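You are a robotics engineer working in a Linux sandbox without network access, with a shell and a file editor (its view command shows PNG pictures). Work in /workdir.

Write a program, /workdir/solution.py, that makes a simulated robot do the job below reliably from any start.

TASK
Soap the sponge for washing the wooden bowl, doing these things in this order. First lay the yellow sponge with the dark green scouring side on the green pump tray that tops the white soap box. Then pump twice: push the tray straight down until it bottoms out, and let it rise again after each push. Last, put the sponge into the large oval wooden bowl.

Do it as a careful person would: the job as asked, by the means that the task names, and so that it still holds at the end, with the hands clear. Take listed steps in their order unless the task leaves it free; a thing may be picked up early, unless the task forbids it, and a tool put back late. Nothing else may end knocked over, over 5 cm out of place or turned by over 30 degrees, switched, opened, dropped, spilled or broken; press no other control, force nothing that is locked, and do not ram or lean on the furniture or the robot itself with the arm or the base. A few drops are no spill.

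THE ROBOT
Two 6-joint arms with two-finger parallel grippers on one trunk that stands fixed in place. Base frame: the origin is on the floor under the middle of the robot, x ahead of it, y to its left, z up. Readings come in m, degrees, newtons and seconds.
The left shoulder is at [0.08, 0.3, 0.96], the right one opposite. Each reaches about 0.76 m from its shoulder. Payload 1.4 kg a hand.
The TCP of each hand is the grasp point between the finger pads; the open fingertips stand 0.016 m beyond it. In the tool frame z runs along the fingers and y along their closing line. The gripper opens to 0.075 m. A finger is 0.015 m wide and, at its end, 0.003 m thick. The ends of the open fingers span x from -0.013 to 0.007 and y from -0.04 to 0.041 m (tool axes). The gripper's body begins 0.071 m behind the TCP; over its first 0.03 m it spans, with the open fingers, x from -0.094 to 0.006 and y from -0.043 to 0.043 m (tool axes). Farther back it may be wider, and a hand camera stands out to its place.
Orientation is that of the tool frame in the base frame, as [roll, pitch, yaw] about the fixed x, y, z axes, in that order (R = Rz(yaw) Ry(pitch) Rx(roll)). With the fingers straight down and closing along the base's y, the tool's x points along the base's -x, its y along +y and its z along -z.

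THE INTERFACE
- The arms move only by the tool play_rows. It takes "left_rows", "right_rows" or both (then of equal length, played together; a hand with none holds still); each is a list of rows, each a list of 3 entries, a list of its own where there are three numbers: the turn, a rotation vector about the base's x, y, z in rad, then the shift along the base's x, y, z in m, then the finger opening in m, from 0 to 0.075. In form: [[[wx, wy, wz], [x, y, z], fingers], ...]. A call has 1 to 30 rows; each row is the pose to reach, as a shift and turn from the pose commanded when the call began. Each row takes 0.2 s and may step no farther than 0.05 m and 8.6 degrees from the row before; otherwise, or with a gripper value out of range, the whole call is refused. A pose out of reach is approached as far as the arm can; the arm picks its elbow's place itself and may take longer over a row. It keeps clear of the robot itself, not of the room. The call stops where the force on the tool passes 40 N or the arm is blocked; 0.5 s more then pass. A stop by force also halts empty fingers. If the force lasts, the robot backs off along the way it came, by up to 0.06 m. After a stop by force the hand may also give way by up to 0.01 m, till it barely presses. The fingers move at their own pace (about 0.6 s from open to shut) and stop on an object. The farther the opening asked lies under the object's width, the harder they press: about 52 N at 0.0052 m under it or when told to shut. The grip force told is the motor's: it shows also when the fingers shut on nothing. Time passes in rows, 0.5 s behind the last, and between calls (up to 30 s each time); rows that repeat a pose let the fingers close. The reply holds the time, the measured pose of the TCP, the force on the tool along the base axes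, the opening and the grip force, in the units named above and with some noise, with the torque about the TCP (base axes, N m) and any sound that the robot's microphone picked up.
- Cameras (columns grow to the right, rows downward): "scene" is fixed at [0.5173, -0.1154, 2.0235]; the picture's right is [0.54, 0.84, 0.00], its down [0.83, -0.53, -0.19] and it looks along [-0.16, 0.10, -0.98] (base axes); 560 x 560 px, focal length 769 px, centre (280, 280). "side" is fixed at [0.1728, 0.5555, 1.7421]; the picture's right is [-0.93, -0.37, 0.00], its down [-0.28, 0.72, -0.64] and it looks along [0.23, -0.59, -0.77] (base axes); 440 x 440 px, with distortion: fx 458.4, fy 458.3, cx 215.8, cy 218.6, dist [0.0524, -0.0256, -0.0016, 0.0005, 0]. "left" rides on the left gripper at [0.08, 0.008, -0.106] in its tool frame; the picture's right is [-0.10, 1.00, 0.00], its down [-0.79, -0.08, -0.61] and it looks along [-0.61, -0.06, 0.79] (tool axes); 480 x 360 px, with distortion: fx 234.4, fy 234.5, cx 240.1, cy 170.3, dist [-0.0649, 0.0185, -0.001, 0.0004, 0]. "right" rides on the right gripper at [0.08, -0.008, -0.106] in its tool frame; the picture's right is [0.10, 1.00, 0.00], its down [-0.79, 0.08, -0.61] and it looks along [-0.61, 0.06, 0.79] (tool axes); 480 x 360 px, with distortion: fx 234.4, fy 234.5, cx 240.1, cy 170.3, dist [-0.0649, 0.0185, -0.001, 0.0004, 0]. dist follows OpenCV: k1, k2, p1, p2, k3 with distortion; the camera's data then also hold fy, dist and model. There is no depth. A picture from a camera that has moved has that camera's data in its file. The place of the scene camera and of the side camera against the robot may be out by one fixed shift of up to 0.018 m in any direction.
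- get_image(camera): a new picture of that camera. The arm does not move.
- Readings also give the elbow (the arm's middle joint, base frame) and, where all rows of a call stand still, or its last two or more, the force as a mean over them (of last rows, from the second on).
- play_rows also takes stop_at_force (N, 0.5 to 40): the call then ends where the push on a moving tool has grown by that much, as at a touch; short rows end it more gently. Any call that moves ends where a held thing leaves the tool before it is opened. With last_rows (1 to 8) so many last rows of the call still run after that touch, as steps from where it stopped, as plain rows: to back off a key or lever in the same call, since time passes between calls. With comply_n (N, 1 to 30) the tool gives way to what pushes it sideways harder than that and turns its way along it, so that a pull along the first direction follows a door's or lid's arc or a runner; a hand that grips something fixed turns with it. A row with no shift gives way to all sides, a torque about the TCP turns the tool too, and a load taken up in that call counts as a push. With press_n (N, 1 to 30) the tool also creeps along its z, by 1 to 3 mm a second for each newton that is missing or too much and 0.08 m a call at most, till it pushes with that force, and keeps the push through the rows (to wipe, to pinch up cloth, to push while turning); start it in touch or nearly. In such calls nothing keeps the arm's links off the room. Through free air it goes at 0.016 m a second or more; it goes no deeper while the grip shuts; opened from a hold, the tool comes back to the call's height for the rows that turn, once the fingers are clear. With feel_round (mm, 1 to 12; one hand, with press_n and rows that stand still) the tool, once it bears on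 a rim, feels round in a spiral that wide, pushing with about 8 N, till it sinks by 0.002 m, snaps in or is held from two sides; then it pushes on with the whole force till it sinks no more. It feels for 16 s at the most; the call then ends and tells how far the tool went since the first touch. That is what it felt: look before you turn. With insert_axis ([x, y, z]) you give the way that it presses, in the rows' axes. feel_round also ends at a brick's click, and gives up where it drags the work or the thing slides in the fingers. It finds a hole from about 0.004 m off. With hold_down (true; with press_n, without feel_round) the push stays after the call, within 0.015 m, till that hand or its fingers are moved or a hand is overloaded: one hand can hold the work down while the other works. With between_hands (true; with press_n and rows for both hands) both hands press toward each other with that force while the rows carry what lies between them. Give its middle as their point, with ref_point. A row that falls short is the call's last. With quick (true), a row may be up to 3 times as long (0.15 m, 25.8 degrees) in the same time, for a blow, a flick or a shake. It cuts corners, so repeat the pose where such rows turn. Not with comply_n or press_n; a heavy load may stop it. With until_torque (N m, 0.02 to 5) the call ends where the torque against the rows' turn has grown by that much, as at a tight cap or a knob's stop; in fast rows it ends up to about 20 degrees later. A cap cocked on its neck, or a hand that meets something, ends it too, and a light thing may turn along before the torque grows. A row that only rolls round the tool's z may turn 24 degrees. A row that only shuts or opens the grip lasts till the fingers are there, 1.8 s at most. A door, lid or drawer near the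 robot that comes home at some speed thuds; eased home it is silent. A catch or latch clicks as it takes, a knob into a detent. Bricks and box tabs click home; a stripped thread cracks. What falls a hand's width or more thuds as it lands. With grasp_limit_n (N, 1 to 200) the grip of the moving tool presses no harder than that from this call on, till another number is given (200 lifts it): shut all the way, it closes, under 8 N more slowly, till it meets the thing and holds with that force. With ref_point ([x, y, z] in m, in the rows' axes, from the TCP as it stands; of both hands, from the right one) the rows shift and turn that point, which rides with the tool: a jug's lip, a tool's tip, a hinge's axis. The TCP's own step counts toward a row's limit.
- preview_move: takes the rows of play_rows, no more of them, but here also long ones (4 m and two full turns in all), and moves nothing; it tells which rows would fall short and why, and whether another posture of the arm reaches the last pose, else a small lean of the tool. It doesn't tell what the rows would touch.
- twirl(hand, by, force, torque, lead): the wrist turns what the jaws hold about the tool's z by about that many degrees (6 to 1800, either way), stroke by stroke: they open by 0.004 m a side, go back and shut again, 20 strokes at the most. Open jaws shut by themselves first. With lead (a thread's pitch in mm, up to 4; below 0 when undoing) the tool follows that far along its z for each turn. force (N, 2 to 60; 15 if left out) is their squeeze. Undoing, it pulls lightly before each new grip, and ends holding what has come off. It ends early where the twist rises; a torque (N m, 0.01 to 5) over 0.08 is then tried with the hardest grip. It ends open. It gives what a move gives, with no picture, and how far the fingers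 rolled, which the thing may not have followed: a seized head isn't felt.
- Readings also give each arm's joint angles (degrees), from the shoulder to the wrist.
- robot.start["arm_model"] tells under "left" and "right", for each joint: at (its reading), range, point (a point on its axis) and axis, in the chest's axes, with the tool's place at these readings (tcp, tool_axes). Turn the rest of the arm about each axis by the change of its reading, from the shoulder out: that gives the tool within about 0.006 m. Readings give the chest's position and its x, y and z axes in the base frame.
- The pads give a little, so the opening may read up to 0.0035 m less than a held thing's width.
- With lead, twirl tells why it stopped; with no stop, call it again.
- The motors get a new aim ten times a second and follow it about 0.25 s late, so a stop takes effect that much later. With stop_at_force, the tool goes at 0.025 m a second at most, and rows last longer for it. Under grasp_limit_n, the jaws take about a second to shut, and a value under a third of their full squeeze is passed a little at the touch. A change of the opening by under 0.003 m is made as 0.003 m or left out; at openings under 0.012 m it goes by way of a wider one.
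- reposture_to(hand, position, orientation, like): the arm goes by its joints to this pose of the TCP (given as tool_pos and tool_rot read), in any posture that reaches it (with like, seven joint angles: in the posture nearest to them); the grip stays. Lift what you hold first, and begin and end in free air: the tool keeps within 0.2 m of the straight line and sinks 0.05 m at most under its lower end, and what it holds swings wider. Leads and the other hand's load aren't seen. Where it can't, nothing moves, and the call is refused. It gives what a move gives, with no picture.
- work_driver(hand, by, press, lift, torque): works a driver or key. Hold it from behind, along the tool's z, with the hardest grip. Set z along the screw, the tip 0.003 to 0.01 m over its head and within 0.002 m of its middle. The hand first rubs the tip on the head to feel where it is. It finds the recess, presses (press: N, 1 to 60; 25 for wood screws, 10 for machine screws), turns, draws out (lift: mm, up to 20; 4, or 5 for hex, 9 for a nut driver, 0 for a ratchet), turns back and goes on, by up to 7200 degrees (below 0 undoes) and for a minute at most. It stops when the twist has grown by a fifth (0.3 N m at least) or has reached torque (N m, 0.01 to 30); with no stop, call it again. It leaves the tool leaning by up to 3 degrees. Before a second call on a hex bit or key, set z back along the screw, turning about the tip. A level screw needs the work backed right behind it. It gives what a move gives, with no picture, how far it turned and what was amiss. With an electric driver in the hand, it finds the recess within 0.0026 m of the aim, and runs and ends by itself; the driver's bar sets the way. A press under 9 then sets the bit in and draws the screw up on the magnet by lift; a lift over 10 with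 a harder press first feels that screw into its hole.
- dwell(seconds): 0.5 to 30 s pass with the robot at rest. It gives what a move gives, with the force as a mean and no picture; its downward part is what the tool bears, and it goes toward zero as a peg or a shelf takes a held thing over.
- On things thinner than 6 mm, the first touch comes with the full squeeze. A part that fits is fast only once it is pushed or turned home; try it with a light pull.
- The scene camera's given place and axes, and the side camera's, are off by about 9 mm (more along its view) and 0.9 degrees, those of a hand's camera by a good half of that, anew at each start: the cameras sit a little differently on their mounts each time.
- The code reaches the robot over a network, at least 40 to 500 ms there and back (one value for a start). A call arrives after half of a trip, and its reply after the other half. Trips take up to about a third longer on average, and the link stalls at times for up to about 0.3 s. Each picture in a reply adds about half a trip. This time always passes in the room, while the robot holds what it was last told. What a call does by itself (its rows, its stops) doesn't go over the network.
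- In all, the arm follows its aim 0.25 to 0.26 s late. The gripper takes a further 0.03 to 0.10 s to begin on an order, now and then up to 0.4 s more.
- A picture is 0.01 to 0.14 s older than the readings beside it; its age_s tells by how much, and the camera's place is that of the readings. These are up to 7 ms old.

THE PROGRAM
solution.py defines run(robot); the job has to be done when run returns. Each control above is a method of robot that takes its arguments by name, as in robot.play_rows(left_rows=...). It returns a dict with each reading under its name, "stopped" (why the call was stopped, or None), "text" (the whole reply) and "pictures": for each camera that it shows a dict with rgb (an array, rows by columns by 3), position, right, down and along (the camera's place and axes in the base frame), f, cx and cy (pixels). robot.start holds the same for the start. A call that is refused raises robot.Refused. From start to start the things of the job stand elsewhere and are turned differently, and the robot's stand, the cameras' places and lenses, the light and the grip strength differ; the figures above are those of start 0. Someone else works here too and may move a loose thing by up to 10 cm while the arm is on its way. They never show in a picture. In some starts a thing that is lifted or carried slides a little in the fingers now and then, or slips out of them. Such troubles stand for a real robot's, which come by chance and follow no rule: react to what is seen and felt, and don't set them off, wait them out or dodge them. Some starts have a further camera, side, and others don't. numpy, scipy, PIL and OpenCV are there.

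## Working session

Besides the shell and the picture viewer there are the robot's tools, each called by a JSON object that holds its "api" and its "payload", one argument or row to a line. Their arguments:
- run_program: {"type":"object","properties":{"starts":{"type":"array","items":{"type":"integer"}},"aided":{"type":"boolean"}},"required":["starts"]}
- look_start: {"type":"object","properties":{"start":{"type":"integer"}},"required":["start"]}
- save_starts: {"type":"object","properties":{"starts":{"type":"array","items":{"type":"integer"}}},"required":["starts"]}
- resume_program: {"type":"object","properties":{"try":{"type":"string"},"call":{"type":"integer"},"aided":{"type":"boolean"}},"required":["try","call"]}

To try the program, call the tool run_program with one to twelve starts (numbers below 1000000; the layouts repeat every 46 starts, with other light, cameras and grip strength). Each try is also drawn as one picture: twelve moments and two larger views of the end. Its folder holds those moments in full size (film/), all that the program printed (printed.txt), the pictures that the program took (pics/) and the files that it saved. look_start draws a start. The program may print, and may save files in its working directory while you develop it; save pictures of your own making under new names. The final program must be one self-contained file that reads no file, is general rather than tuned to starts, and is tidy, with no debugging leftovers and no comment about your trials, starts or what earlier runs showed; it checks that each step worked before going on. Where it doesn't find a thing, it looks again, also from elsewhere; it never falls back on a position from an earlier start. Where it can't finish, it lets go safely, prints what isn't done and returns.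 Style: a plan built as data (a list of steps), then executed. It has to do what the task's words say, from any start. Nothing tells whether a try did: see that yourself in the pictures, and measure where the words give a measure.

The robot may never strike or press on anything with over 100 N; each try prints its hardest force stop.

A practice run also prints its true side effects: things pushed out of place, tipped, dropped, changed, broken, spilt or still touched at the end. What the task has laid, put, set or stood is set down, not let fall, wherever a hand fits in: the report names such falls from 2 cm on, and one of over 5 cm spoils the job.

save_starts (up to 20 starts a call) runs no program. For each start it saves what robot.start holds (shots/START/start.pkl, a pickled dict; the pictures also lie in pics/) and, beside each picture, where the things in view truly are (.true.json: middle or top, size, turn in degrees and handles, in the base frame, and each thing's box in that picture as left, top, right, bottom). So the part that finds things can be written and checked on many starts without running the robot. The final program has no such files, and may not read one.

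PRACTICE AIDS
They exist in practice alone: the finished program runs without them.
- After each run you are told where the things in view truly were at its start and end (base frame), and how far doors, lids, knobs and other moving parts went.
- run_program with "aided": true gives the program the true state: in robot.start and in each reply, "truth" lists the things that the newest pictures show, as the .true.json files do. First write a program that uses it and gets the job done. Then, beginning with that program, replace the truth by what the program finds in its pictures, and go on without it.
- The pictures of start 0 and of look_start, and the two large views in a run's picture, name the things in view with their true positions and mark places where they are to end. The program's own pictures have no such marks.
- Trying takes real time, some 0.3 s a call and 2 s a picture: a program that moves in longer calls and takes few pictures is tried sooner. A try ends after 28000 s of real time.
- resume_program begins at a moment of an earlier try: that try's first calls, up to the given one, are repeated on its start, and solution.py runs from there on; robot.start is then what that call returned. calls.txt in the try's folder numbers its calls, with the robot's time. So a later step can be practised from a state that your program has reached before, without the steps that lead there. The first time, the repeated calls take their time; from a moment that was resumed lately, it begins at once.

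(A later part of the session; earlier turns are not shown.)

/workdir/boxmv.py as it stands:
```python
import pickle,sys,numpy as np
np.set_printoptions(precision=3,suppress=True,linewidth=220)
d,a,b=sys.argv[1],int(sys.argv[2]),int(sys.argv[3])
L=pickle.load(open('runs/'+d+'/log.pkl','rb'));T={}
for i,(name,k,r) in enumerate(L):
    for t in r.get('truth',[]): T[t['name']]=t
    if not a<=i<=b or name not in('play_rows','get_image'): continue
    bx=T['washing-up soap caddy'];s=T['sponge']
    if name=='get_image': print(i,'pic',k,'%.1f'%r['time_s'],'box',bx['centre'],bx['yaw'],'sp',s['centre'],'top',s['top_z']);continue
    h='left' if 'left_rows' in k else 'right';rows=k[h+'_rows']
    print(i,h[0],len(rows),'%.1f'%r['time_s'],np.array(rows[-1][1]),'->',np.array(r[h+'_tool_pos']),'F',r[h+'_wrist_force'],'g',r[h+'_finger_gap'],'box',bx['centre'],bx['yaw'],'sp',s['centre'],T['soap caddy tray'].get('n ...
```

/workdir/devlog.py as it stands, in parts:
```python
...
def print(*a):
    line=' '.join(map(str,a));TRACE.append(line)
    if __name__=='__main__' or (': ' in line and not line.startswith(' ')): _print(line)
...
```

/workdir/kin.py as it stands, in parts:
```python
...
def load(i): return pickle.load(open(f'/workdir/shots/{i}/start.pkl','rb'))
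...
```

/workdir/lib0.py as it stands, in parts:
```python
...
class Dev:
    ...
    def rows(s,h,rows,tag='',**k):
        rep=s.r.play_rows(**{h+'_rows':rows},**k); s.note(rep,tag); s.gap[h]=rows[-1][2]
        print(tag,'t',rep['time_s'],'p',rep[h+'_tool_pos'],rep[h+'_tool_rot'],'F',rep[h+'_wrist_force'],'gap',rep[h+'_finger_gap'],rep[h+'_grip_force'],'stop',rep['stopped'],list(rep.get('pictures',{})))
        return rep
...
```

```bash
cd /workdir && sed -i "s/'%.1f'%r\['time_s'\],'box',bx\['centre'\],bx\['yaw'\],'sp',s\['centre'\],'top'/'box',bx['centre'],bx['yaw'],'sp',s['centre'],'top'/" boxmv.py && python boxmv.py 049_start106 32 92; echo; python boxmv.py 049_start80 58 128
```

```text
32 l 25 58.4 [-0.011  0.227  0.047] -> [0.446 0.174 1.021] F [2.5, -4.1, 1.1] g 0.0334 box [0.542, 0.137, 0.93] 46.0 sp [0.453, 0.183, 1.01] -0.0
33 pic {'camera': 'left'} box [0.542, 0.137, 0.93] 46.0 sp [0.453, 0.183, 1.01] top 1.028
34 pic {'camera': 'left'} box [0.542, 0.137, 0.93] 46.0 sp [0.453, 0.183, 1.01] top 1.028
36 l 9 61.5 [ 0.082 -0.057 -0.001] -> [0.527 0.122 1.028] F [-9.0, 8.8, -4.0] g 0.0334 box [0.542, 0.137, 0.93] 46.0 sp [0.535, 0.134, 1.017] -0.0
37 l 2 62.5 [ 0.001 -0.005 -0.008] -> [0.528 0.12  1.023] F [-2.1, 2.6, 0.3] g 0.0334 box [0.542, 0.137, 0.93] 46.0 sp [0.537, 0.132, 1.012] -0.0
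38 l 5 64.1 [ 0.009  0.007 -0.026] -> [0.537 0.121 0.996] F [0.6, -2.1, 0.8] g 0.0334 box [0.542, 0.137, 0.93] 46.0 sp [0.544, 0.131, 0.984] -0.0
39 pic {'camera': 'left'} box [0.542, 0.137, 0.93] 46.0 sp [0.544, 0.131, 0.984] top 1.002
41 l 5 65.8 [0.   0.   0.04] -> [0.537 0.122 1.035] F [-5.3, 5.3, -3.1] g 0.0334 box [0.542, 0.137, 0.93] 46.0 sp [0.544, 0.131, 1.024] -0.0
42 l 11 69.1 [-0.093  0.057 -0.013] -> [0.447 0.18  1.016] F [3.0, -2.9, 0.8] g 0.0334 box [0.542, 0.137, 0.93] 46.0 sp [0.454, 0.192, 1.005] -0.0
43 pic {'camera': 'left'} box [0.542, 0.137, 0.93] 46.0 sp [0.454, 0.192, 1.005] top 1.023
44 pic {'camera': 'left'} box [0.542, 0.137, 0.93] 46.0 sp [0.454, 0.192, 1.005] top 1.023
46 l 9 72.2 [ 0.08  -0.064  0.005] -> [0.524 0.117 1.026] F [-3.5, 3.9, -1.9] g 0.0334 box [0.542, 0.137, 0.93] 46.0 sp [0.532, 0.127, 1.015] -0.0
47 l 6 74.0 [ 0.011  0.008 -0.03 ] -> [0.536 0.122 1.   ] F [-0.6, -1.5, 2.1] g 0.0334 box [0.542, 0.137, 0.93] 46.0 sp [0.542, 0.131, 0.989] -0.0
48 pic {'camera': 'left'} box [0.542, 0.137, 0.93] 46.0 sp [0.542, 0.131, 0.989] top 1.006
49 l 5 76.0 [0. 0. 0.] -> [0.535 0.122 0.999] F [-1.4, 2.2, 0.2] g 0.075 box [0.488, 0.11, 0.93] 46.0 sp [0.52, 0.111, 0.973] -0.0
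50 pic {'camera': 'left'} box [0.488, 0.11, 0.93] 46.0 sp [0.52, 0.111, 0.973] top 0.989
52 l 1 77.2 [-0.  0.  0.] -> [0.535 0.122 0.999] F [-1.9, 1.9, -0.1] g 0.075 box [0.488, 0.11, 0.93] 46.0 sp [0.52, 0.111, 0.973] -0.0
53 l 3 78.4 [-0.002 -0.002  0.008] -> [0.534 0.121 1.004] F [-4.9, 4.5, -1.8] g 0.075 box [0.488, 0.11, 0.93] 46.0 sp [0.52, 0.112, 0.973] -0.0
54 pic {'camera': 'left'} box [0.488, 0.11, 0.93] 46.0 sp [0.52, 0.112, 0.973] top 0.989
56 l 3 80.0 [-0.003 -0.003  0.009] -> [0.531 0.12  1.011] F [-8.6, 8.3, -2.9] g 0.075 box [0.488, 0.11, 0.93] 46.0 sp [0.519, 0.112, 0.974] -0.0
57 l 3 81.2 [-0.002 -0.004  0.01 ] -> [0.529 0.115 1.022] F [-7.2, 8.1, -3.1] g 0.075 box [0.488, 0.11, 0.93] 46.0 sp [0.519, 0.109, 0.979] -0.0
58 l 3 82.4 [-0.002 -0.001  0.008] -> [0.526 0.113 1.026] F [-4.4, 3.9, -2.6] g 0.075 box [0.488, 0.11, 0.93] 46.0 sp [0.516, 0.106, 0.981] -0.0
59 l 4 83.8 [-0.002 -0.002  0.014] -> [0.525 0.112 1.043] F [-8.6, 7.9, -5.3] g 0.075 box [0.488, 0.11, 0.93] 46.0 sp [0.52, 0.101, 0.99] -0.0
60 l 4 85.2 [-0.008 -0.003  0.012] -> [0.525 0.1   1.057] F [-7.5, 9.1, -6.3] g 0.075 box [0.488, 0.11, 0.93] 46.0 sp [0.529, 0.082, 0.999] -0.0
61 pic {'camera': 'left'} box [0.488, 0.11, 0.93] 46.0 sp [0.529, 0.081, 0.999] top 1.038
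62 l 2 86.4 [-0.009  0.008 -0.002] -> [0.518 0.107 1.043] F [6.5, -4.7, 1.5] g 0.075 box [0.488, 0.11, 0.93] 46.0 sp [0.513, 0.088, 0.989] -0.0
63 l 3 87.6 [-0.002  0.001  0.011] -> [0.517 0.107 1.049] F [0.6, 1.8, -3.4] g 0.075 box [0.488, 0.11, 0.93] 46.0 sp [0.516, 0.09, 0.993] -0.0
64 l 2 88.6 [-0.001  0.001  0.005] -> [0.517 0.108 1.053] F [4.9, -2.2, -0.2] g 0.075 box [0.488, 0.11, 0.93] 46.0 sp [0.517, 0.091, 0.995] -0.0
65 l 1 89.4 [-0.001 -0.     0.002] -> [0.515 0.11  1.055] F [5.1, -4.3, 1.3] g 0.075 box [0.488, 0.11, 0.93] 46.0 sp [0.515, 0.092, 0.996] -0.0
66 l 3 90.6 [ 0.009  0.    -0.014] -> [0.518 0.112 1.054] F [-2.3, 1.2, 0.3] g 0.075 box [0.488, 0.11, 0.93] 46.0 sp [0.518, 0.092, 0.996] -0.0
67 l 3 91.8 [ 0.005 -0.001 -0.014] -> [0.522 0.114 1.038] F [-2.7, 2.5, -1.2] g 0.075 box [0.488, 0.11, 0.93] 46.0 sp [0.514, 0.094, 0.987] -0.0
68 l 1 92.6 [ 0.002 -0.003  0.003] -> [0.524 0.112 1.038] F [-5.7, 5.8, -2.6] g 0.075 box [0.488, 0.11, 0.93] 46.0 sp [0.516, 0.094, 0.987] -0.0
69 l 2 93.6 [ 0.003  0.002 -0.009] -> [0.526 0.114 1.021] F [5.6, -6.0, 1.1] g 0.075 box [0.488, 0.11, 0.93] 46.0 sp [0.513, 0.095, 0.978] -0.0
70 l 2 94.6 [ 0.    -0.     0.008] -> [0.527 0.114 1.029] F [9.2, -8.4, 2.6] g 0.075 box [0.488, 0.11, 0.93] 46.0 sp [0.517, 0.095, 0.982] -0.0
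71 l 2 95.6 [ 0.002  0.003 -0.008] -> [0.53  0.116 1.023] F [4.7, -6.1, 1.5] g 0.075 box [0.488, 0.11, 0.93] 46.0 sp [0.518, 0.096, 0.979] -0.0
72 l 2 96.7 [ 0.002  0.002 -0.009] -> [0.53  0.118 1.012] F [-1.4, 1.4, -1.7] g 0.075 box [0.488, 0.11, 0.93] 46.0 sp [0.517, 0.097, 0.974] 0.0
73 l 1 97.5 [ 0.003  0.002 -0.006] -> [0.533 0.121 1.01 ] F [4.0, -5.8, 2.3] g 0.075 box [0.488, 0.11, 0.93] 46.0 sp [0.518, 0.1, 0.975] -0.0
74 l 1 98.3 [-0.    -0.    -0.004] -> [0.533 0.12  1.01 ] F [7.4, -6.5, 2.7] g 0.075 box [0.488, 0.11, 0.93] 46.0 sp [0.52, 0.101, 0.973] -0.0
75 l 1 99.2 [-0.    -0.    -0.004] -> [0.534 0.12  1.006] F [2.6, -1.7, 1.2] g 0.075 box [0.488, 0.11, 0.93] 46.0 sp [0.519, 0.1, 0.974] 0.0009
76 l 2 100.2 [ 0.001  0.003 -0.007] -> [0.536 0.119 1.   ] F [6.0, -6.6, 3.2] g 0.075 box [0.488, 0.11, 0.93] 46.0 sp [0.521, 0.099, 0.975] 0.002
77 l 1 101.0 [-0.001  0.003 -0.001] -> [0.536 0.121 0.999] F [2.1, -3.2, 1.9] g 0.075 box [0.488, 0.11, 0.93] 46.0 sp [0.521, 0.101, 0.975] 0.0026
78 pic {'camera': 'left'} box [0.488, 0.11, 0.93] 46.0 sp [0.521, 0.101, 0.975] top 1.001
80 l 1 102.2 [0. 0. 0.] -> [0.536 0.121 0.999] F [1.6, -3.0, 1.4] g 0.075 box [0.488, 0.11, 0.93] 46.0 sp [0.521, 0.101, 0.975] 0.0025
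81 l 2 103.2 [-0.002 -0.002  0.007] -> [0.533 0.123 1.004] F [-1.2, 1.3, -0.2] g 0.075 box [0.488, 0.11, 0.93] 46.0 sp [0.518, 0.103, 0.974] 0.002
82 pic {'camera': 'left'} box [0.488, 0.11, 0.93] 46.0 sp [0.518, 0.103, 0.974] top 0.996
84 l 3 104.8 [-0.001 -0.006  0.009] -> [0.531 0.122 1.016] F [2.5, -3.2, 1.4] g 0.075 box [0.488, 0.11, 0.93] 46.0 sp [0.515, 0.106, 0.973] -0.0
85 l 3 106.0 [-0.001 -0.007  0.005] -> [0.529 0.115 1.018] F [-4.1, 5.0, -1.6] g 0.075 box [0.488, 0.11, 0.93] 46.0 sp [0.515, 0.106, 0.973] -0.0
86 l 4 107.4 [-0.001 -0.002  0.012] -> [0.528 0.113 1.032] F [-5.5, 5.2, -3.5] g 0.075 box [0.488, 0.11, 0.93] 46.0 sp [0.515, 0.106, 0.973] -0.0
87 l 3 108.6 [-0.003 -0.003  0.009] -> [0.524 0.11  1.04 ] F [-5.8, 5.6, -2.8] g 0.075 box [0.488, 0.11, 0.93] 46.0 sp [0.515, 0.106, 0.973] -0.0
88 l 4 110.0 [-0.007 -0.002  0.014] -> [0.529 0.1   1.055] F [4.3, -2.8, 0.8] g 0.075 box [0.488, 0.11, 0.93] 46.0 sp [0.515, 0.106, 0.973] -0.0
89 pic {'camera': 'left'} box [0.488, 0.11, 0.93] 46.0 sp [0.515, 0.106, 0.973] top 0.989
90 pic {'camera': 'left'} box [0.488, 0.11, 0.93] 46.0 sp [0.515, 0.106, 0.973] top 0.989
92 l 30 122.1 [-0.34   0.195  0.006] -> [0.179 0.301 1.059] F [-0.2, -3.7, -1.1] g 0.075 box [0.488, 0.11, 0.93] 46.0 sp [0.515, 0.106, 0.973] -0.0

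58 r 3 87.5 [ 0.002  0.005 -0.011] -> [0.496 0.045 1.025] F [-0.1, -1.1, 0.8] g 0.0316 box [0.511, 0.079, 0.93] -116.0 sp [0.497, 0.056, 1.019] -0.0
59 r 5 89.3 [ 0.009  0.016 -0.022] -> [0.504 0.061 0.999] F [-1.8, -1.7, -0.4] g 0.0316 box [0.511, 0.079, 0.93] -116.0 sp [0.505, 0.072, 0.992] -0.0
60 pic {'camera': 'right'} box [0.511, 0.079, 0.93] -116.0 sp [0.505, 0.072, 0.992] top 1.014
61 r 5 91.5 [0. 0. 0.] -> [0.504 0.061 0.999] F [-4.5, -3.6, -1.5] g 0.0748 box [0.511, 0.079, 0.93] -116.0 sp [0.506, 0.073, 0.973] -0.0
62 pic {'camera': 'right'} box [0.511, 0.079, 0.93] -116.0 sp [0.506, 0.073, 0.973] top 0.989
64 r 1 93.2 [ 0.002 -0.001  0.   ] -> [0.506 0.062 0.998] F [-5.3, -3.6, -2.6] g 0.0748 box [0.511, 0.079, 0.93] -116.0 sp [0.506, 0.073, 0.973] -0.0
65 r 3 94.6 [-0.002 -0.004  0.008] -> [0.507 0.06  1.002] F [-2.4, -2.1, -1.8] g 0.0748 box [0.511, 0.079, 0.93] -116.0 sp [0.506, 0.073, 0.973] -0.0
66 pic {'camera': 'right'} box [0.511, 0.079, 0.93] -116.0 sp [0.506, 0.073, 0.973] top 0.989
68 r 4 96.8 [-0.001 -0.007  0.012] -> [0.506 0.055 1.004] F [-1.1, -0.4, -1.6] g 0.0748 box [0.511, 0.079, 0.93] -116.0 sp [0.506, 0.073, 0.973] -0.0
69 r 5 98.5 [-0.002 -0.005  0.016] -> [0.505 0.049 1.021] F [-2.8, -1.7, -2.9] g 0.0748 box [0.511, 0.079, 0.93] -116.0 sp [0.506, 0.073, 0.973] -0.0
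70 r 3 99.9 [-0.002 -0.003  0.008] -> [0.503 0.048 1.028] F [5.5, 4.2, 1.4] g 0.0748 box [0.511, 0.079, 0.93] -116.0 sp [0.506, 0.073, 0.973] -0.0
71 r 4 101.4 [-0.003 -0.006  0.012] -> [0.5   0.042 1.038] F [0.7, 1.0, -1.9] g 0.0748 box [0.511, 0.079, 0.93] -116.0 sp [0.506, 0.073, 0.973] -0.0
72 r 5 103.2 [-0.003 -0.005  0.016] -> [0.497 0.036 1.06 ] F [5.6, 4.5, 2.1] g 0.0748 box [0.511, 0.079, 0.93] -116.0 sp [0.506, 0.073, 0.973] -0.0
73 pic {'camera': 'right'} box [0.511, 0.079, 0.93] -116.0 sp [0.506, 0.073, 0.973] top 0.989
74 pic {'camera': 'right'} box [0.511, 0.079, 0.93] -116.0 sp [0.506, 0.073, 0.973] top 0.989
77 r 30 114.3 [-0.312 -0.336  0.002] -> [ 0.184 -0.301  1.067] F [-1.9, 2.7, -3.7] g 0.0748 box [0.511, 0.079, 0.93] -116.0 sp [0.506, 0.073, 0.973] -0.0
78 r 2 115.5 [0.001 0.    0.   ] -> [ 0.184 -0.302  1.067] F [-0.3, 0.9, -2.8] g 0.0748 box [0.511, 0.079, 0.93] -116.0 sp [0.506, 0.073, 0.973] -0.0
79 l 20 120.5 [ 0.3   -0.24  -0.003] -> [0.485 0.061 1.062] F [-6.3, 3.3, -4.3] g 0.0 box [0.511, 0.079, 0.93] -116.0 sp [0.506, 0.073, 0.973] -0.0
80 pic {'camera': 'left'} box [0.511, 0.079, 0.93] -116.0 sp [0.506, 0.073, 0.973] top 0.989
82 l 4 123.6 [ 0.017  0.004 -0.025] -> [0.5   0.063 1.037] F [-5.0, 1.4, -2.3] g 0.0 box [0.511, 0.079, 0.93] -116.0 sp [0.506, 0.073, 0.973] -0.0
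83 l 3 124.9 [0. 0. 0.] -> [0.5   0.063 1.037] F [-5.9, 2.3, -1.4] g 0.0 box [0.511, 0.079, 0.93] -116.0 sp [0.506, 0.073, 0.973] -0.0
84 l 9 127.5 [ 0.002  0.002 -0.045] -> [0.506 0.061 1.006] F [2.7, -1.2, 6.4] g 0.0 box [0.511, 0.079, 0.93] -116.0 sp [0.507, 0.072, 0.965] 0.008
85 l 6 129.4 [-0.004  0.004 -0.012] -> [0.505 0.062 1.003] F [2.2, -1.6, 7.6] g 0.0 box [0.511, 0.079, 0.93] -116.0 sp [0.507, 0.072, 0.965] 0.008
86 l 6 131.3 [-0.003  0.003 -0.012] -> [0.505 0.062 1.001] F [-2.4, 0.3, 7.6] g 0.0 box [0.511, 0.079, 0.93] -116.0 sp [0.507, 0.072, 0.965] 0.008
87 l 6 133.2 [-0.003  0.003 -0.012] -> [0.505 0.063 0.997] F [-0.4, -0.2, 10.3] g 0.0 box [0.511, 0.079, 0.93] -116.0 sp [0.507, 0.072, 0.965] 0.008
88 l 9 135.8 [ 0.009 -0.013  0.096] -> [0.502 0.064 1.052] F [-7.0, 3.1, -5.4] g 0.0 box [0.511, 0.079, 0.93] -116.0 sp [0.504, 0.075, 0.973] -0.0
89 l 3 137.1 [-0.015 -0.001  0.013] -> [0.492 0.063 1.054] F [5.9, -0.6, 1.4] g 0.0 box [0.511, 0.079, 0.93] -116.0 sp [0.504, 0.075, 0.973] -0.0
90 l 3 138.4 [-0.005 -0.     0.01 ] -> [0.486 0.063 1.064] F [10.5, -3.9, 6.6] g 0.0 box [0.511, 0.079, 0.93] -116.0 sp [0.504, 0.075, 0.973] -0.0
91 pic {'camera': 'left'} box [0.511, 0.079, 0.93] -116.0 sp [0.504, 0.075, 0.973] top 0.989
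94 l 17 144.8 [-0.007 -0.004  0.008] -> [0.476 0.061 1.08 ] F [-7.6, 3.4, -5.2] g 0.0 box [0.511, 0.079, 0.93] -116.0 sp [0.504, 0.075, 0.973] -0.0
95 l 2 145.9 [ 0.003 -0.002 -0.009] -> [0.479 0.058 1.073] F [-7.2, 4.0, -5.3] g 0.0 box [0.511, 0.079, 0.93] -116.0 sp [0.504, 0.075, 0.973] -0.0
96 pic {'camera': 'left'} box [0.511, 0.079, 0.93] -116.0 sp [0.504, 0.075, 0.973] top 0.989
98 l 5 148.8 [ 0.023 -0.002 -0.033] -> [0.536 0.039 1.069] F [-12.0, 5.8, -10.3] g 0.0 box [0.511, 0.079, 0.93] -116.0 sp [0.504, 0.075, 0.973] -0.0
99 l 10 150.9 [-0.034  0.017 -0.028] -> [0.53  0.043 1.027] F [7.0, -3.3, -2.5] g 0.0 box [0.511, 0.079, 0.93] -116.0 sp [0.503, 0.075, 0.973] 0.0001
100 l 7 152.4 [-0.029  0.013  0.014] -> [0.506 0.055 1.033] F [0.1, 0.1, -2.3] g 0.0 box [0.511, 0.079, 0.93] -116.0 sp [0.494, 0.081, 0.973] -0.0
101 l 2 153.3 [-0.004  0.002  0.008] -> [0.501 0.056 1.023] F [5.2, -2.6, -0.4] g 0.0 box [0.511, 0.079, 0.93] -116.0 sp [0.493, 0.081, 0.971] 0.0018
102 l 3 154.7 [0. 0. 0.] -> [0.501 0.056 1.023] F [6.1, -1.9, -0.3] g 0.0 box [0.511, 0.079, 0.93] -116.0 sp [0.493, 0.081, 0.971] 0.0017
103 l 7 156.8 [ 0.011 -0.006 -0.027] -> [0.495 0.058 1.006] F [8.9, -4.4, 7.3] g 0.0 box [0.511, 0.079, 0.93] -116.0 sp [0.49, 0.083, 0.965] 0.008
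104 l 7 158.9 [ 0.017 -0.008 -0.012] -> [0.499 0.056 1.002] F [0.7, -1.1, 5.0] g 0.0 box [0.511, 0.079, 0.93] -116.0 sp [0.489, 0.083, 0.965] 0.008
105 l 7 161.1 [ 0.013 -0.005 -0.012] -> [0.514 0.048 0.999] F [1.8, -1.2, 6.0] g 0.0 box [0.511, 0.079, 0.93] -116.0 sp [0.501, 0.075, 0.975] 0.008
106 l 7 163.1 [-0.041  0.019  0.066] -> [0.507 0.052 1.041] F [-12.9, 6.5, -10.9] g 0.0 box [0.511, 0.079, 0.93] -116.0 sp [0.484, 0.084, 0.973] -0.0
107 l 6 164.4 [-0.032  0.006  0.027] -> [0.498 0.055 1.031] F [5.0, -2.4, -0.8] g 0.0 box [0.511, 0.079, 0.93] -116.0 sp [0.484, 0.084, 0.973] -0.0
108 l 9 165.9 [-0.023  0.004  0.037] -> [0.493 0.057 1.042] F [3.8, -1.9, -0.9] g 0.0 box [0.511, 0.079, 0.93] -116.0 sp [0.484, 0.084, 0.973] -0.0
109 l 7 167.2 [-0.018  0.002  0.027] -> [0.488 0.059 1.044] F [8.0, -4.6, 0.9] g 0.0 box [0.511, 0.079, 0.93] -116.0 sp [0.484, 0.084, 0.973] -0.0
110 l 6 168.6 [-0.012  0.     0.025] -> [0.481 0.06  1.047] F [1.5, 0.2, -3.7] g 0.0 box [0.511, 0.079, 0.93] -116.0 sp [0.484, 0.084, 0.973] -0.0
111 pic {'camera': 'left'} box [0.511, 0.079, 0.93] -116.0 sp [0.484, 0.084, 0.973] top 0.989
113 l 17 171.0 [-0.014  0.007  0.015] -> [0.473 0.065 1.046] F [4.4, -2.1, -0.6] g 0.0 box [0.511, 0.079, 0.93] -116.0 sp [0.484, 0.084, 0.973] -0.0
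114 l 4 172.7 [-0.006  0.002  0.016] -> [0.433 0.083 1.054] F [8.6, -4.2, 4.0] g 0.0 box [0.511, 0.079, 0.93] -116.0 sp [0.484, 0.084, 0.973] -0.0
115 l 8 175.1 [ 0.034 -0.016  0.008] -> [0.465 0.068 1.065] F [-2.3, 0.2, -2.0] g 0.0 box [0.511, 0.079, 0.93] -116.0 sp [0.484, 0.084, 0.973] -0.0
116 pic {'camera': 'left'} box [0.511, 0.079, 0.93] -116.0 sp [0.484, 0.084, 0.973] top 0.989
118 l 5 177.8 [ 0.021  0.008 -0.024] -> [0.487 0.075 1.048] F [0.7, -0.2, 1.1] g 0.0 box [0.511, 0.079, 0.93] -116.0 sp [0.484, 0.084, 0.973] -0.0
119 l 2 178.9 [-0.001  0.001 -0.008] -> [0.488 0.075 1.04 ] F [-5.6, 1.4, -1.2] g 0.0 box [0.511, 0.079, 0.93] -116.0 sp [0.484, 0.084, 0.973] -0.0
120 l 3 180.3 [0. 0. 0.] -> [0.488 0.075 1.04 ] F [-1.8, 0.0, 0.8] g 0.0 box [0.511, 0.079, 0.93] -116.0 sp [0.484, 0.084, 0.973] -0.0
121 l 9 183.0 [-0.001  0.001 -0.044] -> [0.489 0.073 1.007] F [1.6, -0.8, 6.0] g 0.0 box [0.511, 0.079, 0.93] -116.0 sp [0.486, 0.083, 0.966] 0.008
122 l 6 184.9 [-0.003  0.003 -0.012] -> [0.489 0.072 1.003] F [1.7, 0.6, 7.7] g 0.0 box [0.511, 0.079, 0.93] -116.0 sp [0.486, 0.083, 0.966] 0.008
123 l 6 186.8 [-0.003  0.003 -0.012] -> [0.489 0.073 1.   ] F [-1.8, 1.1, 7.1] g 0.0 box [0.511, 0.079, 0.93] -116.0 sp [0.486, 0.083, 0.965] 0.008
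124 l 7 189.0 [ 0.007 -0.007  0.083] -> [0.487 0.075 1.05 ] F [-6.9, 1.7, -5.4] g 0.0 box [0.511, 0.079, 0.93] -116.0 sp [0.484, 0.084, 0.973] -0.0
125 l 4 190.7 [-0.015 -0.004  0.018] -> [0.475 0.071 1.059] F [-4.7, 2.1, -5.5] g 0.0 box [0.511, 0.079, 0.93] -116.0 sp [0.484, 0.084, 0.973] -0.0
126 l 2 191.8 [-0.002  0.     0.009] -> [0.471 0.072 1.071] F [-0.4, 0.0, -0.2] g 0.0 box [0.511, 0.079, 0.93] -116.0 sp [0.484, 0.084, 0.973] -0.0
127 pic {'camera': 'left'} box [0.511, 0.079, 0.93] -116.0 sp [0.484, 0.084, 0.973] top 0.989
```

```bash
cd /workdir && cat > jrep.py <<'EOF'
import pickle,sys,numpy as np
np.set_printoptions(precision=3,suppress=True,linewidth=220)
d,a,b=sys.argv[1],int(sys.argv[2]),int(sys.argv[3])
L=pickle.load(open('runs/'+d+'/log.pkl','rb'))
for i,(name,k,r) in enumerate(L):
    if not a<=i<=b or name!='play_rows': continue
    h='left' if 'left_rows' in k else 'right';rows=k[h+'_rows']
    print(i,h[0],len(rows),np.degrees(rows[-1][0]).round(),np.array(rows[-1][1]),'->',np.array(r[h+'_tool_pos']),np.array(r[h+'_tool_rot']).round(),'q',np.delete(r[h+'_joint angles'],2).round(), r['stopped'])
EOF
python jrep.py 049_start80 78 126; python - <<'EOF'
import pickle
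L=pickle.load(open('/workdir/runs/049_start80/log.pkl','rb'))
print(L[98][2]['text'][:900])
EOF
```

```text
78 r 2 [ 1.  0. -2.] [0.001 0.    0.   ] -> [ 0.184 -0.302  1.067] [-180.   23. -179.] q [ -1. -38. 109.  86.  90.  -1.] None
79 l 20 [-29.   0.  24.] [ 0.3   -0.24  -0.003] -> [0.485 0.061 1.062] [-151.   14. -146.] q [24. 28. 57. 64. 86. 56.] None
82 l 4 [2. 1. 1.] [ 0.017  0.004 -0.025] -> [0.5   0.063 1.037] [-153.   14. -146.] q [23. 32. 55. 63. 86. 55.] None
83 l 3 [0. 0. 0.] [0. 0. 0.] -> [0.5   0.063 1.037] [-153.   14. -146.] q [23. 32. 55. 63. 86. 55.] None
84 l 9 [-0.  0.  1.] [ 0.002  0.002 -0.045] -> [0.506 0.061 1.006] [-151.   15. -145.] q [23. 29. 67. 51. 86. 55.] None
85 l 6 [1. 2. 0.] [-0.004  0.004 -0.012] -> [0.505 0.062 1.003] [-151.   14. -145.] q [23. 29. 68. 51. 86. 55.] None
86 l 6 [1. 2. 0.] [-0.003  0.003 -0.012] -> [0.505 0.062 1.001] [-151.   14. -145.] q [23. 29. 69. 50. 86. 55.] None
87 l 6 [1. 2. 0.] [-0.003  0.003 -0.012] -> [0.505 0.063 0.997] [-152.   14. -145.] q [23. 29. 70. 50. 86. 55.] None
88 l 9 [-4. -5. -1.] [ 0.009 -0.013  0.096] -> [0.502 0.064 1.052] [-153.   14. -146.] q [23. 34. 49. 67. 86. 55.] None
89 l 3 [0. 0. 0.] [-0.015 -0.001  0.013] -> [0.492 0.063 1.054] [-154.   14. -146.] q [24. 33. 49. 69. 87. 55.] None
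90 l 3 [-1. -1.  1.] [-0.005 -0.     0.01 ] -> [0.486 0.063 1.064] [-154.   14. -145.] q [24. 32. 49. 70. 87. 56.] None
94 l 17 [-5.  5. 14.] [-0.007 -0.004  0.008] -> [0.476 0.061 1.08 ] [-152.    8. -131.] q [24. 28. 51. 72. 89. 72.] None
95 l 2 [-0.  1. -1.] [ 0.003 -0.002 -0.009] -> [0.479 0.058 1.073] [-153.    7. -131.] q [24. 30. 51. 72. 88. 72.] None
98 l 5 [ 6.  4. -1.] [ 0.023 -0.002 -0.033] -> [0.536 0.039 1.069] [-148.   12. -132.] q [24. 44. 30. 73. 90. 70.] None
99 l 10 [ 5. 11.  1.] [-0.034  0.017 -0.028] -> [0.53  0.043 1.027] [-155.   10. -132.] q [25. 46. 32. 75. 91. 70.] None
100 l 7 [2. 5. 0.] [-0.029  0.013  0.014] -> [0.506 0.055 1.033] [-158.    9. -133.] q [24. 42. 38. 77. 91. 70.] None
101 l 2 [1. 1. 0.] [-0.004  0.002  0.008] -> [0.501 0.056 1.023] [-160.    8. -133.] q [25. 42. 40. 77. 91. 70.] None
102 l 3 [0. 0. 0.] [0. 0. 0.] -> [0.501 0.056 1.023] [-160.    8. -133.] q [25. 42. 40. 77. 91. 70.] None
103 l 7 [-0. -0.  0.] [ 0.011 -0.006 -0.027] -> [0.495 0.058 1.006] [-163.    7. -133.] q [25. 42. 43. 77. 91. 70.] None
104 l 7 [-1. -3. -0.] [ 0.017 -0.008 -0.012] -> [0.499 0.056 1.002] [-162.    7. -133.] q [25. 40. 46. 73. 91. 70.] None
105 l 7 [-0. -2. -0.] [ 0.013 -0.005 -0.012] -> [0.514 0.048 0.999] [-158.    9. -133.] q [25. 41. 48. 68. 91. 70.] None
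106 l 7 [2. 5. 1.] [-0.041  0.019  0.066] -> [0.507 0.052 1.041] [-157.    9. -133.] q [25. 41. 38. 76. 91. 70.] None
107 l 6 [1. 3. 0.] [-0.032  0.006  0.027] -> [0.498 0.055 1.031] [-160.    8. -133.] q [25. 41. 40. 78. 91. 70.] None
108 l 9 [ 0.  0. -0.] [-0.023  0.004  0.037] -> [0.493 0.057 1.042] [-159.    8. -133.] q [25. 39. 40. 78. 91. 70.] None
109 l 7 [ 1.  1. -0.] [-0.018  0.002  0.027] -> [0.488 0.059 1.044] [-159.    8. -133.] q [25. 38. 42. 78. 91. 70.] None
110 l 6 [ 1.  0. -0.] [-0.012  0.     0.025] -> [0.481 0.06  1.047] [-160.    8. -133.] q [25. 37. 43. 79. 91. 70.] None
113 l 17 [-4. -4.  0.] [-0.014  0.007  0.015] -> [0.473 0.065 1.046] [-161.    8. -132.] q [25. 35. 45. 79. 91. 72.] None
114 l 4 [-4. -5. -1.] [-0.006  0.002  0.016] -> [0.433 0.083 1.054] [-163.    6. -132.] q [25. 25. 58. 78. 90. 71.] None
115 l 8 [-4. -8. -0.] [ 0.034 -0.016  0.008] -> [0.465 0.068 1.065] [-154.    8. -132.] q [24. 25. 59. 69. 89. 71.] None
118 l 5 [-4.  1.  0.] [ 0.021  0.008 -0.024] -> [0.487 0.075 1.048] [-151.    5. -131.] q [21. 26. 63. 62. 84. 70.] None
119 l 2 [ 0.  1. -0.] [-0.001  0.001 -0.008] -> [0.488 0.075 1.04 ] [-151.    4. -132.] q [20. 26. 64. 61. 83. 69.] None
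120 l 3 [0. 0. 0.] [0. 0. 0.] -> [0.488 0.075 1.04 ] [-151.    4. -132.] q [20. 26. 64. 61. 83. 69.] None
121 l 9 [1. 0. 0.] [-0.001  0.001 -0.044] -> [0.489 0.073 1.007] [-150.    4. -132.] q [21. 25. 75. 51. 83. 69.] None
122 l 6 [1. 1. 0.] [-0.003  0.003 -0.012] -> [0.489 0.072 1.003] [-150.    4. -132.] q [21. 24. 77. 50. 83. 70.] None
123 l 6 [1. 1. 0.] [-0.003  0.003 -0.012] -> [0.489 0.073 1.   ] [-150.    4. -132.] q [21. 24. 78. 49. 83. 70.] None
124 l 7 [-3. -3. -1.] [ 0.007 -0.007  0.083] -> [0.487 0.075 1.05 ] [-152.    4. -132.] q [20. 28. 60. 65. 83. 69.] None
125 l 4 [ 1. -0.  0.] [-0.015 -0.004  0.018] -> [0.475 0.071 1.059] [-153.    4. -132.] q [22. 27. 58. 68. 85. 70.] None
126 l 2 [-1. -1.  0.] [-0.002  0.     0.009] -> [0.471 0.072 1.071] [-152.    4. -132.] q [22. 25. 58. 68. 84. 70.] None
time_s: 148.8
left_tool_pos: [0.5358, 0.0392, 1.0686]
left_tool_rot: [-148.1, 11.5, -131.5]
left_wrist_force: [-12.0, 5.8, -10.3]
left_moment: [-0.6, -1.18, 0.02]
left_finger_gap: 0.0
left_grip_force: 45.0
left_joint angles: [24.5, 43.6, 0.0, 30.1, 72.6, 90.4, 69.5]
left_elbow: [0.2439, 0.216, 1.151]
right_tool_pos: [0.1852, -0.3023, 1.0681]
right_tool_rot: [-179.6, 23.6, -179.3]
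right_wrist_force: [-0.9, 0.1, -1.5]
right_moment: [0.0, -0.01, 0.0]
right_finger_gap: 0.0748
right_grip_force: 0.0
right_joint angles: [-0.8, -37.9, 0.0, 108.6, 85.7, 89.8, -1.4]
right_elbow: [-0.0819, -0.2982, 1.1679]
left joints allow a turn about the tool's z of: [0.0, -40.0]
chest position: [0.0, 0.0001, 0.9599]
chest axes: [[1.0, 0.0, 0.0], [0.0, 1.0, 0.0], [0.0, 0.0, 1.0]]
```

```bash
cd /workdir && for d in runs/*_start106; do echo $d; python - "$d" <<'EOF'
import pickle,sys,numpy as np
try: L=pickle.load(open(sys.argv[1]+'/log.pkl','rb'))
except Exception as e: print(e);sys.exit()
last=None;lp=None
for i,(n,k,r) in enumerate(L):
    for t in r.get('truth',[]):
        if t['name']=='washing-up soap caddy':
            if last is not None and np.linalg.norm(np.subtract(t['centre'],last))>0.004: print('  ',i,n,r.get('time_s'),last,'->',t['centre'],t['yaw'],[r.get(h+'_tool_pos') for h in('left','right')],[r.get(h+'_finger_gap') for h in('left','right')])
            last=t['centre']
EOF
done
```

```text
runs/036_start106
runs/043_start106
runs/044_start106
runs/049_start106
   49 play_rows 76.0 [0.542, 0.137, 0.93] -> [0.488, 0.11, 0.93] 46.0 [[0.5352, 0.1223, 0.9986], [0.1854, -0.3001, 1.0654]] [0.075, 0.075]
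```

```bash
cd /workdir && cat > erratic.py <<'EOF'
import pickle,sys,glob,numpy as np
np.set_printoptions(precision=0,suppress=True,linewidth=220)
n=0
for d in sorted(glob.glob('runs/0[2-9]*')):
    try: L=pickle.load(open(d+'/log.pkl','rb'))
    except Exception: continue
    prev=L[0][2];step=''
    for i,(name,k,r) in enumerate(L):
        if name=='mark': step=k[0][:14]
        if name!='play_rows': continue
        h='left' if 'left_rows' in k else 'right';rows=k[h+'_rows'];n+=1
        got=np.subtract(r[h+'_tool_pos'],prev[h+'_tool_pos']);err=got-rows[-1][1]
        if np.linalg.norm(err[:2])>0.024 and not r['stopped']:
            print(d[5:],i,step,h[0],len(rows),'ord',1000*np.array(rows[-1][1]),'err',1000*err,'q0',np.delete(prev[h+'_joint angles'],2),'q',np.delete(r[h+'_joint angles'],2),'M%.1f'%np.linalg.norm(r[h+'_moment']),[l[-14:] for l in r['text'].split('\n') if 'allow' in l])
        prev=r
print(n)
EOF
python erratic.py | tail -70
```

```text
022_start64 199 lay the sponge l 21 ord [ 49. -82. 117.] err [ 25. -10.  15.] q0 [ -1. -38. 111.  85.  89.  -1.] q [ 25. -18.  71.  87.  90.   0.] M0.0 ['130.0, -130.0]']
022_start64 200 lay the sponge l 7 ord [-25.  10. -15.] err [ 23. -10.  11.] q0 [ 25. -18.  71.  87.  90.   0.] q [ 25. -18.  72.  87.  91.   0.] M0.1 ['130.0, -130.0]']
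022_start64 384 lay the sponge l 22 ord [ 51. -86. 116.] err [ 23. -11.  -6.] q0 [ -0. -38. 110.  85.  90.   0.] q [ 26. -17.  75.  87.  91.   2.] M0.1 ['130.0, -130.0]']
022_start64 385 lay the sponge l 6 ord [-23.  11.   6.] err [ 22. -13.  -6.] q0 [ 26. -17.  75.  87.  91.   2.] q [ 27. -17.  75.  87.  92.   2.] M0.1 ['130.0, -130.0]']
022_start64 386 lay the sponge l 6 ord [-22.  13.   6.] err [ 21. -13.  -7.] q0 [ 27. -17.  75.  87.  92.   2.] q [ 27. -17.  75.  87.  92.   2.] M0.1 ['130.0, -130.0]']
022_start64 520 lay the sponge l 24 ord [ -7. -28.  -5.] err [ 11. -23.   6.] q0 [ 31.  39.  46.  81.  93. -78.] q [ 34.  46.  32.  87.  90. -94.] M0.1 ['f: [20.0, 0.0]']
022_start64 536 lay the sponge r 30 ord [233. 342.  39.] err [-242. -281.  162.] q0 [ -1. -38. 110.  85.  90.  -0.] q [ 14. -38.  70.  85.  79.  -4.] M0.0 ['of: [0.0, 0.0]']
022_start64 579 lay the sponge l 29 ord [-191.  183.  178.] err [ 27. -26.  11.] q0 [31. 39. 46. 87. 90. 92.] q [ 28. -14.  68.  87.  90.   6.] M0.0 ['140.0, -120.0]']
022_start64 580 lay the sponge l 8 ord [-27.  26. -11.] err [ 22. -21.   9.] q0 [ 28. -14.  68.  87.  90.   6.] q [ 28. -15.  69.  88.  90.   6.] M0.1 ['130.0, -120.0]']
022_start64 581 lay the sponge l 7 ord [-22.  21.  -9.] err [ 19. -19.   6.] q0 [ 28. -15.  69.  88.  90.   6.] q [ 29. -16.  70.  87.  92.   5.] M0.1 ['130.0, -120.0]']
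022_start64 668 lay the sponge l 29 ord [-226.  133.  173.] err [ 16. -18.  -3.] q0 [23. 39. 45. 88. 90. 93.] q [ 28. -17.  73.  87.  90.   6.] M0.1 ['140.0, -120.0]']
028_start80 2 find the spong l 6 ord [  0.   0. 118.] err [ 56.   2. -48.] q0 [-0. 52. 56. 71. 91. -0.] q [-0. 52. 39. 74. 91. -0.] M1.6 ['120.0, -120.0]']
028_start80 3 find the spong l 21 ord [-314.  -95.  258.] err [  99.   60. -113.] q0 [-0. 52. 39. 74. 91. -0.] q [ 13.   2.  80.  84. 103.   5.] M0.5 ['130.0, -120.0]']
028_start80 4 find the spong l 30 ord [-97. -59. 111.] err [ 75.  53. -93.] q0 [ 13.   2.  80.  84. 103.   5.] q [ 15.  -4.  82.  85. 101.   2.] M0.3 ['130.0, -120.0]']
028_start80 6 find the spong l 27 ord [-75. -53.  94.] err [ 67.  47. -87.] q0 [ 15.  -4.  82.  85. 101.   2.] q [ 16.  -6.  82.  85. 100.   2.] M0.3 ['130.0, -120.0]']
028_start80 129 pump the secon l 27 ord [-250.  138.  138.] err [ 30. -22.  18.] q0 [24. 22. 66. 58. 91. 70.] q [ 31. -14.  63.  86.  95.   5.] M0.2 ['130.0, -120.0]']
028_start80 130 pump the secon l 9 ord [-30.  22. -18.] err [ 28. -20.  16.] q0 [ 31. -14.  63.  86.  95.   5.] q [ 31. -15.  64.  86.  95.   4.] M0.2 ['130.0, -120.0]']
028_start80 131 pump the secon l 8 ord [-28.  20. -16.] err [ 25. -17.  11.] q0 [ 31. -15.  64.  86.  95.   4.] q [ 31. -16.  66.  86.  95.   4.] M0.2 ['130.0, -120.0]']
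034_start80 2 find the spong l 6 ord [  0.   0. 118.] err [ 56.   2. -48.] q0 [-0. 52. 56. 71. 91. -0.] q [-0. 52. 39. 74. 91. -0.] M1.6 ['120.0, -120.0]']
034_start80 3 find the spong l 21 ord [-314.  -95.  258.] err [  99.   61. -114.] q0 [-0. 52. 39. 74. 91. -0.] q [ 13.   2.  80.  84. 103.   4.] M0.4 ['130.0, -120.0]']
034_start80 4 find the spong l 30 ord [-97. -59. 111.] err [ 75.  52. -93.] q0 [ 13.   2.  80.  84. 103.   4.] q [ 15.  -4.  82.  85. 101.   2.] M0.3 ['130.0, -120.0]']
034_start80 6 find the spong l 27 ord [-74. -53.  94.] err [ 67.  47. -86.] q0 [ 15.  -5.  82.  85. 101.   2.] q [ 16.  -7.  82.  85. 100.   2.] M0.3 ['130.0, -120.0]']
034_start91 74 pump the first l 12 ord [ 20. -12. 131.] err [-24.  17. -64.] q0 [22. 35. 74. 23. 86. 72.] q [22. 34. 59. 39. 86. 72.] M0.1 ['[190.0, -40.0]']
034_start91 91 pump the secon l 10 ord [ 20. -10. 107.] err [-23.  14. -54.] q0 [21. 35. 72. 30. 85. 87.] q [21. 36. 58. 45. 84. 87.] M0.1 [' [60.0, -30.0]']
035_start100 93 pump the secon l 10 ord [ 20. -16. 108.] err [-22.  17. -54.] q0 [19. 31. 72. 43. 85. 71.] q [19. 35. 52. 61. 86. 70.] M0.1 [' [70.0, -40.0]']
035_start102 122 pump the first l 9 ord [ 19.  -9. 105.] err [-22.  10. -57.] q0 [17. 39. 65. 32. 87. 87.] q [17. 41. 50. 47. 87. 87.] M0.1 [' [30.0, -30.0]']
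035_start102 140 pump the secon l 11 ord [ 24. -11. 119.] err [-27.  14. -69.] q0 [17. 39. 65. 33. 86. 87.] q [17. 42. 47. 50. 87. 86.] M0.1 [' [30.0, -30.0]']
036_start106 74 pump the first l 10 ord [ 16.  -0. 118.] err [-24.   3. -53.] q0 [ 26.  27.  78.  45.  93. -85.] q [ 26.  28.  61.  61.  93. -85.] M0.0 ['[30.0, -210.0]']
036_start108 79 pump the first l 9 ord [ 19.  -8. 105.] err [-22.  10. -45.] q0 [16. 26. 78. 39. 85. -1.] q [16. 29. 59. 56. 84. -1.] M0.1 ['120.0, -120.0]']
042_start238 78 pump the first r 12 ord [ 28.  19. 129.] err [-30. -20. -78.] q0 [ 42.  38.  69.  25.  93. -71.] q [ 42.  41.  52.  42.  93. -71.] M0.0 [' [60.0, -40.0]']
042_start238 95 pump the secon r 9 ord [ 19.  12. 105.] err [-22. -14. -52.] q0 [ 43.  39.  66.  30.  95. -87.] q [ 43.  42.  48.  48.  95. -87.] M0.0 [' [30.0, -30.0]']
043_start100 68 pump the first r 9 ord [ 17.  14. 106.] err [-19. -15. -56.] q0 [ 42.  40.  65.  29.  94. -72.] q [ 42.  42.  49.  44.  94. -72.] M0.0 [' [40.0, -40.0]']
043_start100 86 pump the secon r 11 ord [ 24.  16. 119.] err [-27. -20. -65.] q0 [ 43.  40.  67.  27.  95. -73.] q [ 43.  42.  50.  44.  95. -72.] M0.1 [' [40.0, -40.0]']
043_start106 134 pump the first l 11 ord [ 18.  -4. 120.] err [-24.   5. -54.] q0 [ 26.  28.  75.  46.  93. -86.] q [ 26.  29.  58.  62.  93. -86.] M0.0 [' [30.0, -60.0]']
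043_start238 80 pump the first r 10 ord [ 16.  16. 106.] err [-20. -18. -58.] q0 [ 42.  39.  67.  27.  93. -71.] q [ 42.  41.  50.  43.  93. -71.] M0.0 [' [50.0, -40.0]']
043_start238 98 pump the secon r 11 ord [ 23.  17. 118.] err [-25. -20. -65.] q0 [ 43.  40.  66.  28.  95. -72.] q [ 43.  42.  47.  45.  95. -72.] M0.0 [' [40.0, -40.0]']
043_start80 2 find the spong l 6 ord [  0.   0. 118.] err [ 56.   2. -48.] q0 [-0. 52. 56. 71. 91. -0.] q [-0. 52. 39. 74. 91. -0.] M1.6 ['120.0, -120.0]']
043_start80 3 find the spong l 23 ord [-324. -100.  248.] err [ 98.  57. -98.] q0 [-0. 52. 39. 74. 91. -0.] q [ 8. -1. 81. 85. 94. 18.] M0.4 ['140.0, -100.0]']
043_start80 4 find the spong l 30 ord [-98. -57.  98.] err [ 54.  36. -64.] q0 [ 8. -1. 81. 85. 94. 18.] q [ 15. -12.  83.  86.  94.  12.] M0.2 ['140.0, -110.0]']
043_start80 5 find the spong l 19 ord [-54. -36.  64.] err [ 43.  29. -55.] q0 [ 15. -12.  83.  86.  94.  12.] q [ 18. -15.  83.  86.  93.  10.] M0.2 ['140.0, -120.0]']
043_start80 110 pump the secon l 10 ord [ 22. -16. 109.] err [-24.  17. -56.] q0 [22. 30. 70. 52. 88. 86.] q [22. 34. 51. 69. 89. 85.] M0.1 [' [40.0, -30.0]']
044_start238 71 pump the first r 11 ord [ 22.  18. 119.] err [-26. -20. -66.] q0 [ 42.  39.  68.  26.  93. -72.] q [ 42.  41.  50.  43.  93. -71.] M0.1 [' [50.0, -40.0]']
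044_start238 88 pump the secon r 10 ord [ 17.  14. 107.] err [-20. -14. -56.] q0 [ 42.  38.  67.  28.  93. -72.] q [ 42.  41.  49.  45.  92. -72.] M0.1 [' [40.0, -40.0]']
044_start80 2 find the spong l 6 ord [  0.   0. 118.] err [ 56.   2. -48.] q0 [-0. 52. 56. 71. 91. -0.] q [-0. 52. 39. 74. 91. -0.] M1.6 ['120.0, -120.0]']
044_start80 3 find the spong l 23 ord [-324. -100.  248.] err [ 97.  57. -96.] q0 [-0. 52. 39. 74. 91. -0.] q [ 8. -1. 81. 85. 94. 17.] M0.4 ['140.0, -100.0]']
044_start80 4 find the spong l 30 ord [-97. -57.  96.] err [ 49.  32. -61.] q0 [ 8. -1. 81. 85. 94. 17.] q [ 16. -13.  84.  86.  94.  11.] M0.3 ['140.0, -110.0]']
044_start80 5 find the spong l 17 ord [-49. -32.  61.] err [ 35.  25. -48.] q0 [ 16. -13.  84.  86.  94.  11.] q [ 20. -17.  83.  86.  93.   9.] M0.3 ['130.0, -120.0]']
044_start80 108 pump the secon l 10 ord [ 12. -12. 117.] err [-19.  17. -56.] q0 [19. 22. 84. 38. 81. 68.] q [19. 23. 69. 53. 82. 68.] M0.1 ['[190.0, -50.0]']
049_start238 68 pump the first r 10 ord [ 20.  15. 117.] err [-25. -17. -71.] q0 [ 42.  40.  66.  27.  93. -71.] q [ 42.  41.  52.  42.  93. -71.] M0.0 [' [60.0, -40.0]']
049_start238 86 pump the secon r 10 ord [ 21.  19. 116.] err [-24. -20. -64.] q0 [ 43.  38.  69.  27.  94. -87.] q [ 43.  40.  52.  44.  95. -86.] M0.0 [' [40.0, -30.0]']
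049_start80 2 find the spong l 6 ord [  0.   0. 118.] err [ 56.   2. -48.] q0 [-0. 52. 56. 71. 91. -0.] q [-0. 52. 39. 74. 91. -0.] M1.6 ['120.0, -120.0]']
049_start80 3 find the spong l 23 ord [-324. -100.  248.] err [ 97.  57. -99.] q0 [-0. 52. 39. 74. 91. -0.] q [ 8. -1. 81. 84. 94. 18.] M0.4 ['140.0, -100.0]']
049_start80 4 find the spong l 30 ord [-97. -57.  99.] err [ 54.  37. -64.] q0 [ 8. -1. 81. 84. 94. 18.] q [ 15. -12.  83.  86.  94.  11.] M0.2 ['140.0, -110.0]']
049_start80 5 find the spong l 19 ord [-54. -37.  64.] err [ 43.  31. -54.] q0 [ 15. -12.  83.  86.  94.  11.] q [ 17. -15.  83.  86.  93.  10.] M0.3 ['140.0, -120.0]']
049_start80 98 pump the secon l 5 ord [ 23.  -2. -33.] err [ 34. -17.  28.] q0 [24. 30. 51. 72. 88. 72.] q [24. 44. 30. 73. 90. 70.] M1.3 [': [0.0, -40.0]']
049_start80 99 pump the secon l 10 ord [-34.  17. -28.] err [ 29. -13. -14.] q0 [24. 44. 30. 73. 90. 70.] q [25. 46. 32. 75. 91. 70.] M1.6 [': [0.0, -40.0]']
049_start80 106 pump the secon l 7 ord [-41.  19.  66.] err [ 34. -14. -24.] q0 [25. 41. 48. 68. 91. 70.] q [25. 41. 38. 76. 91. 70.] M1.4 [': [0.0, -40.0]']
049_start80 114 pump the secon l 4 ord [-6.  2. 16.] err [-34.  16.  -8.] q0 [25. 35. 45. 79. 91. 72.] q [25. 25. 58. 78. 90. 71.] M0.1 ['[200.0, -40.0]']
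10304
```

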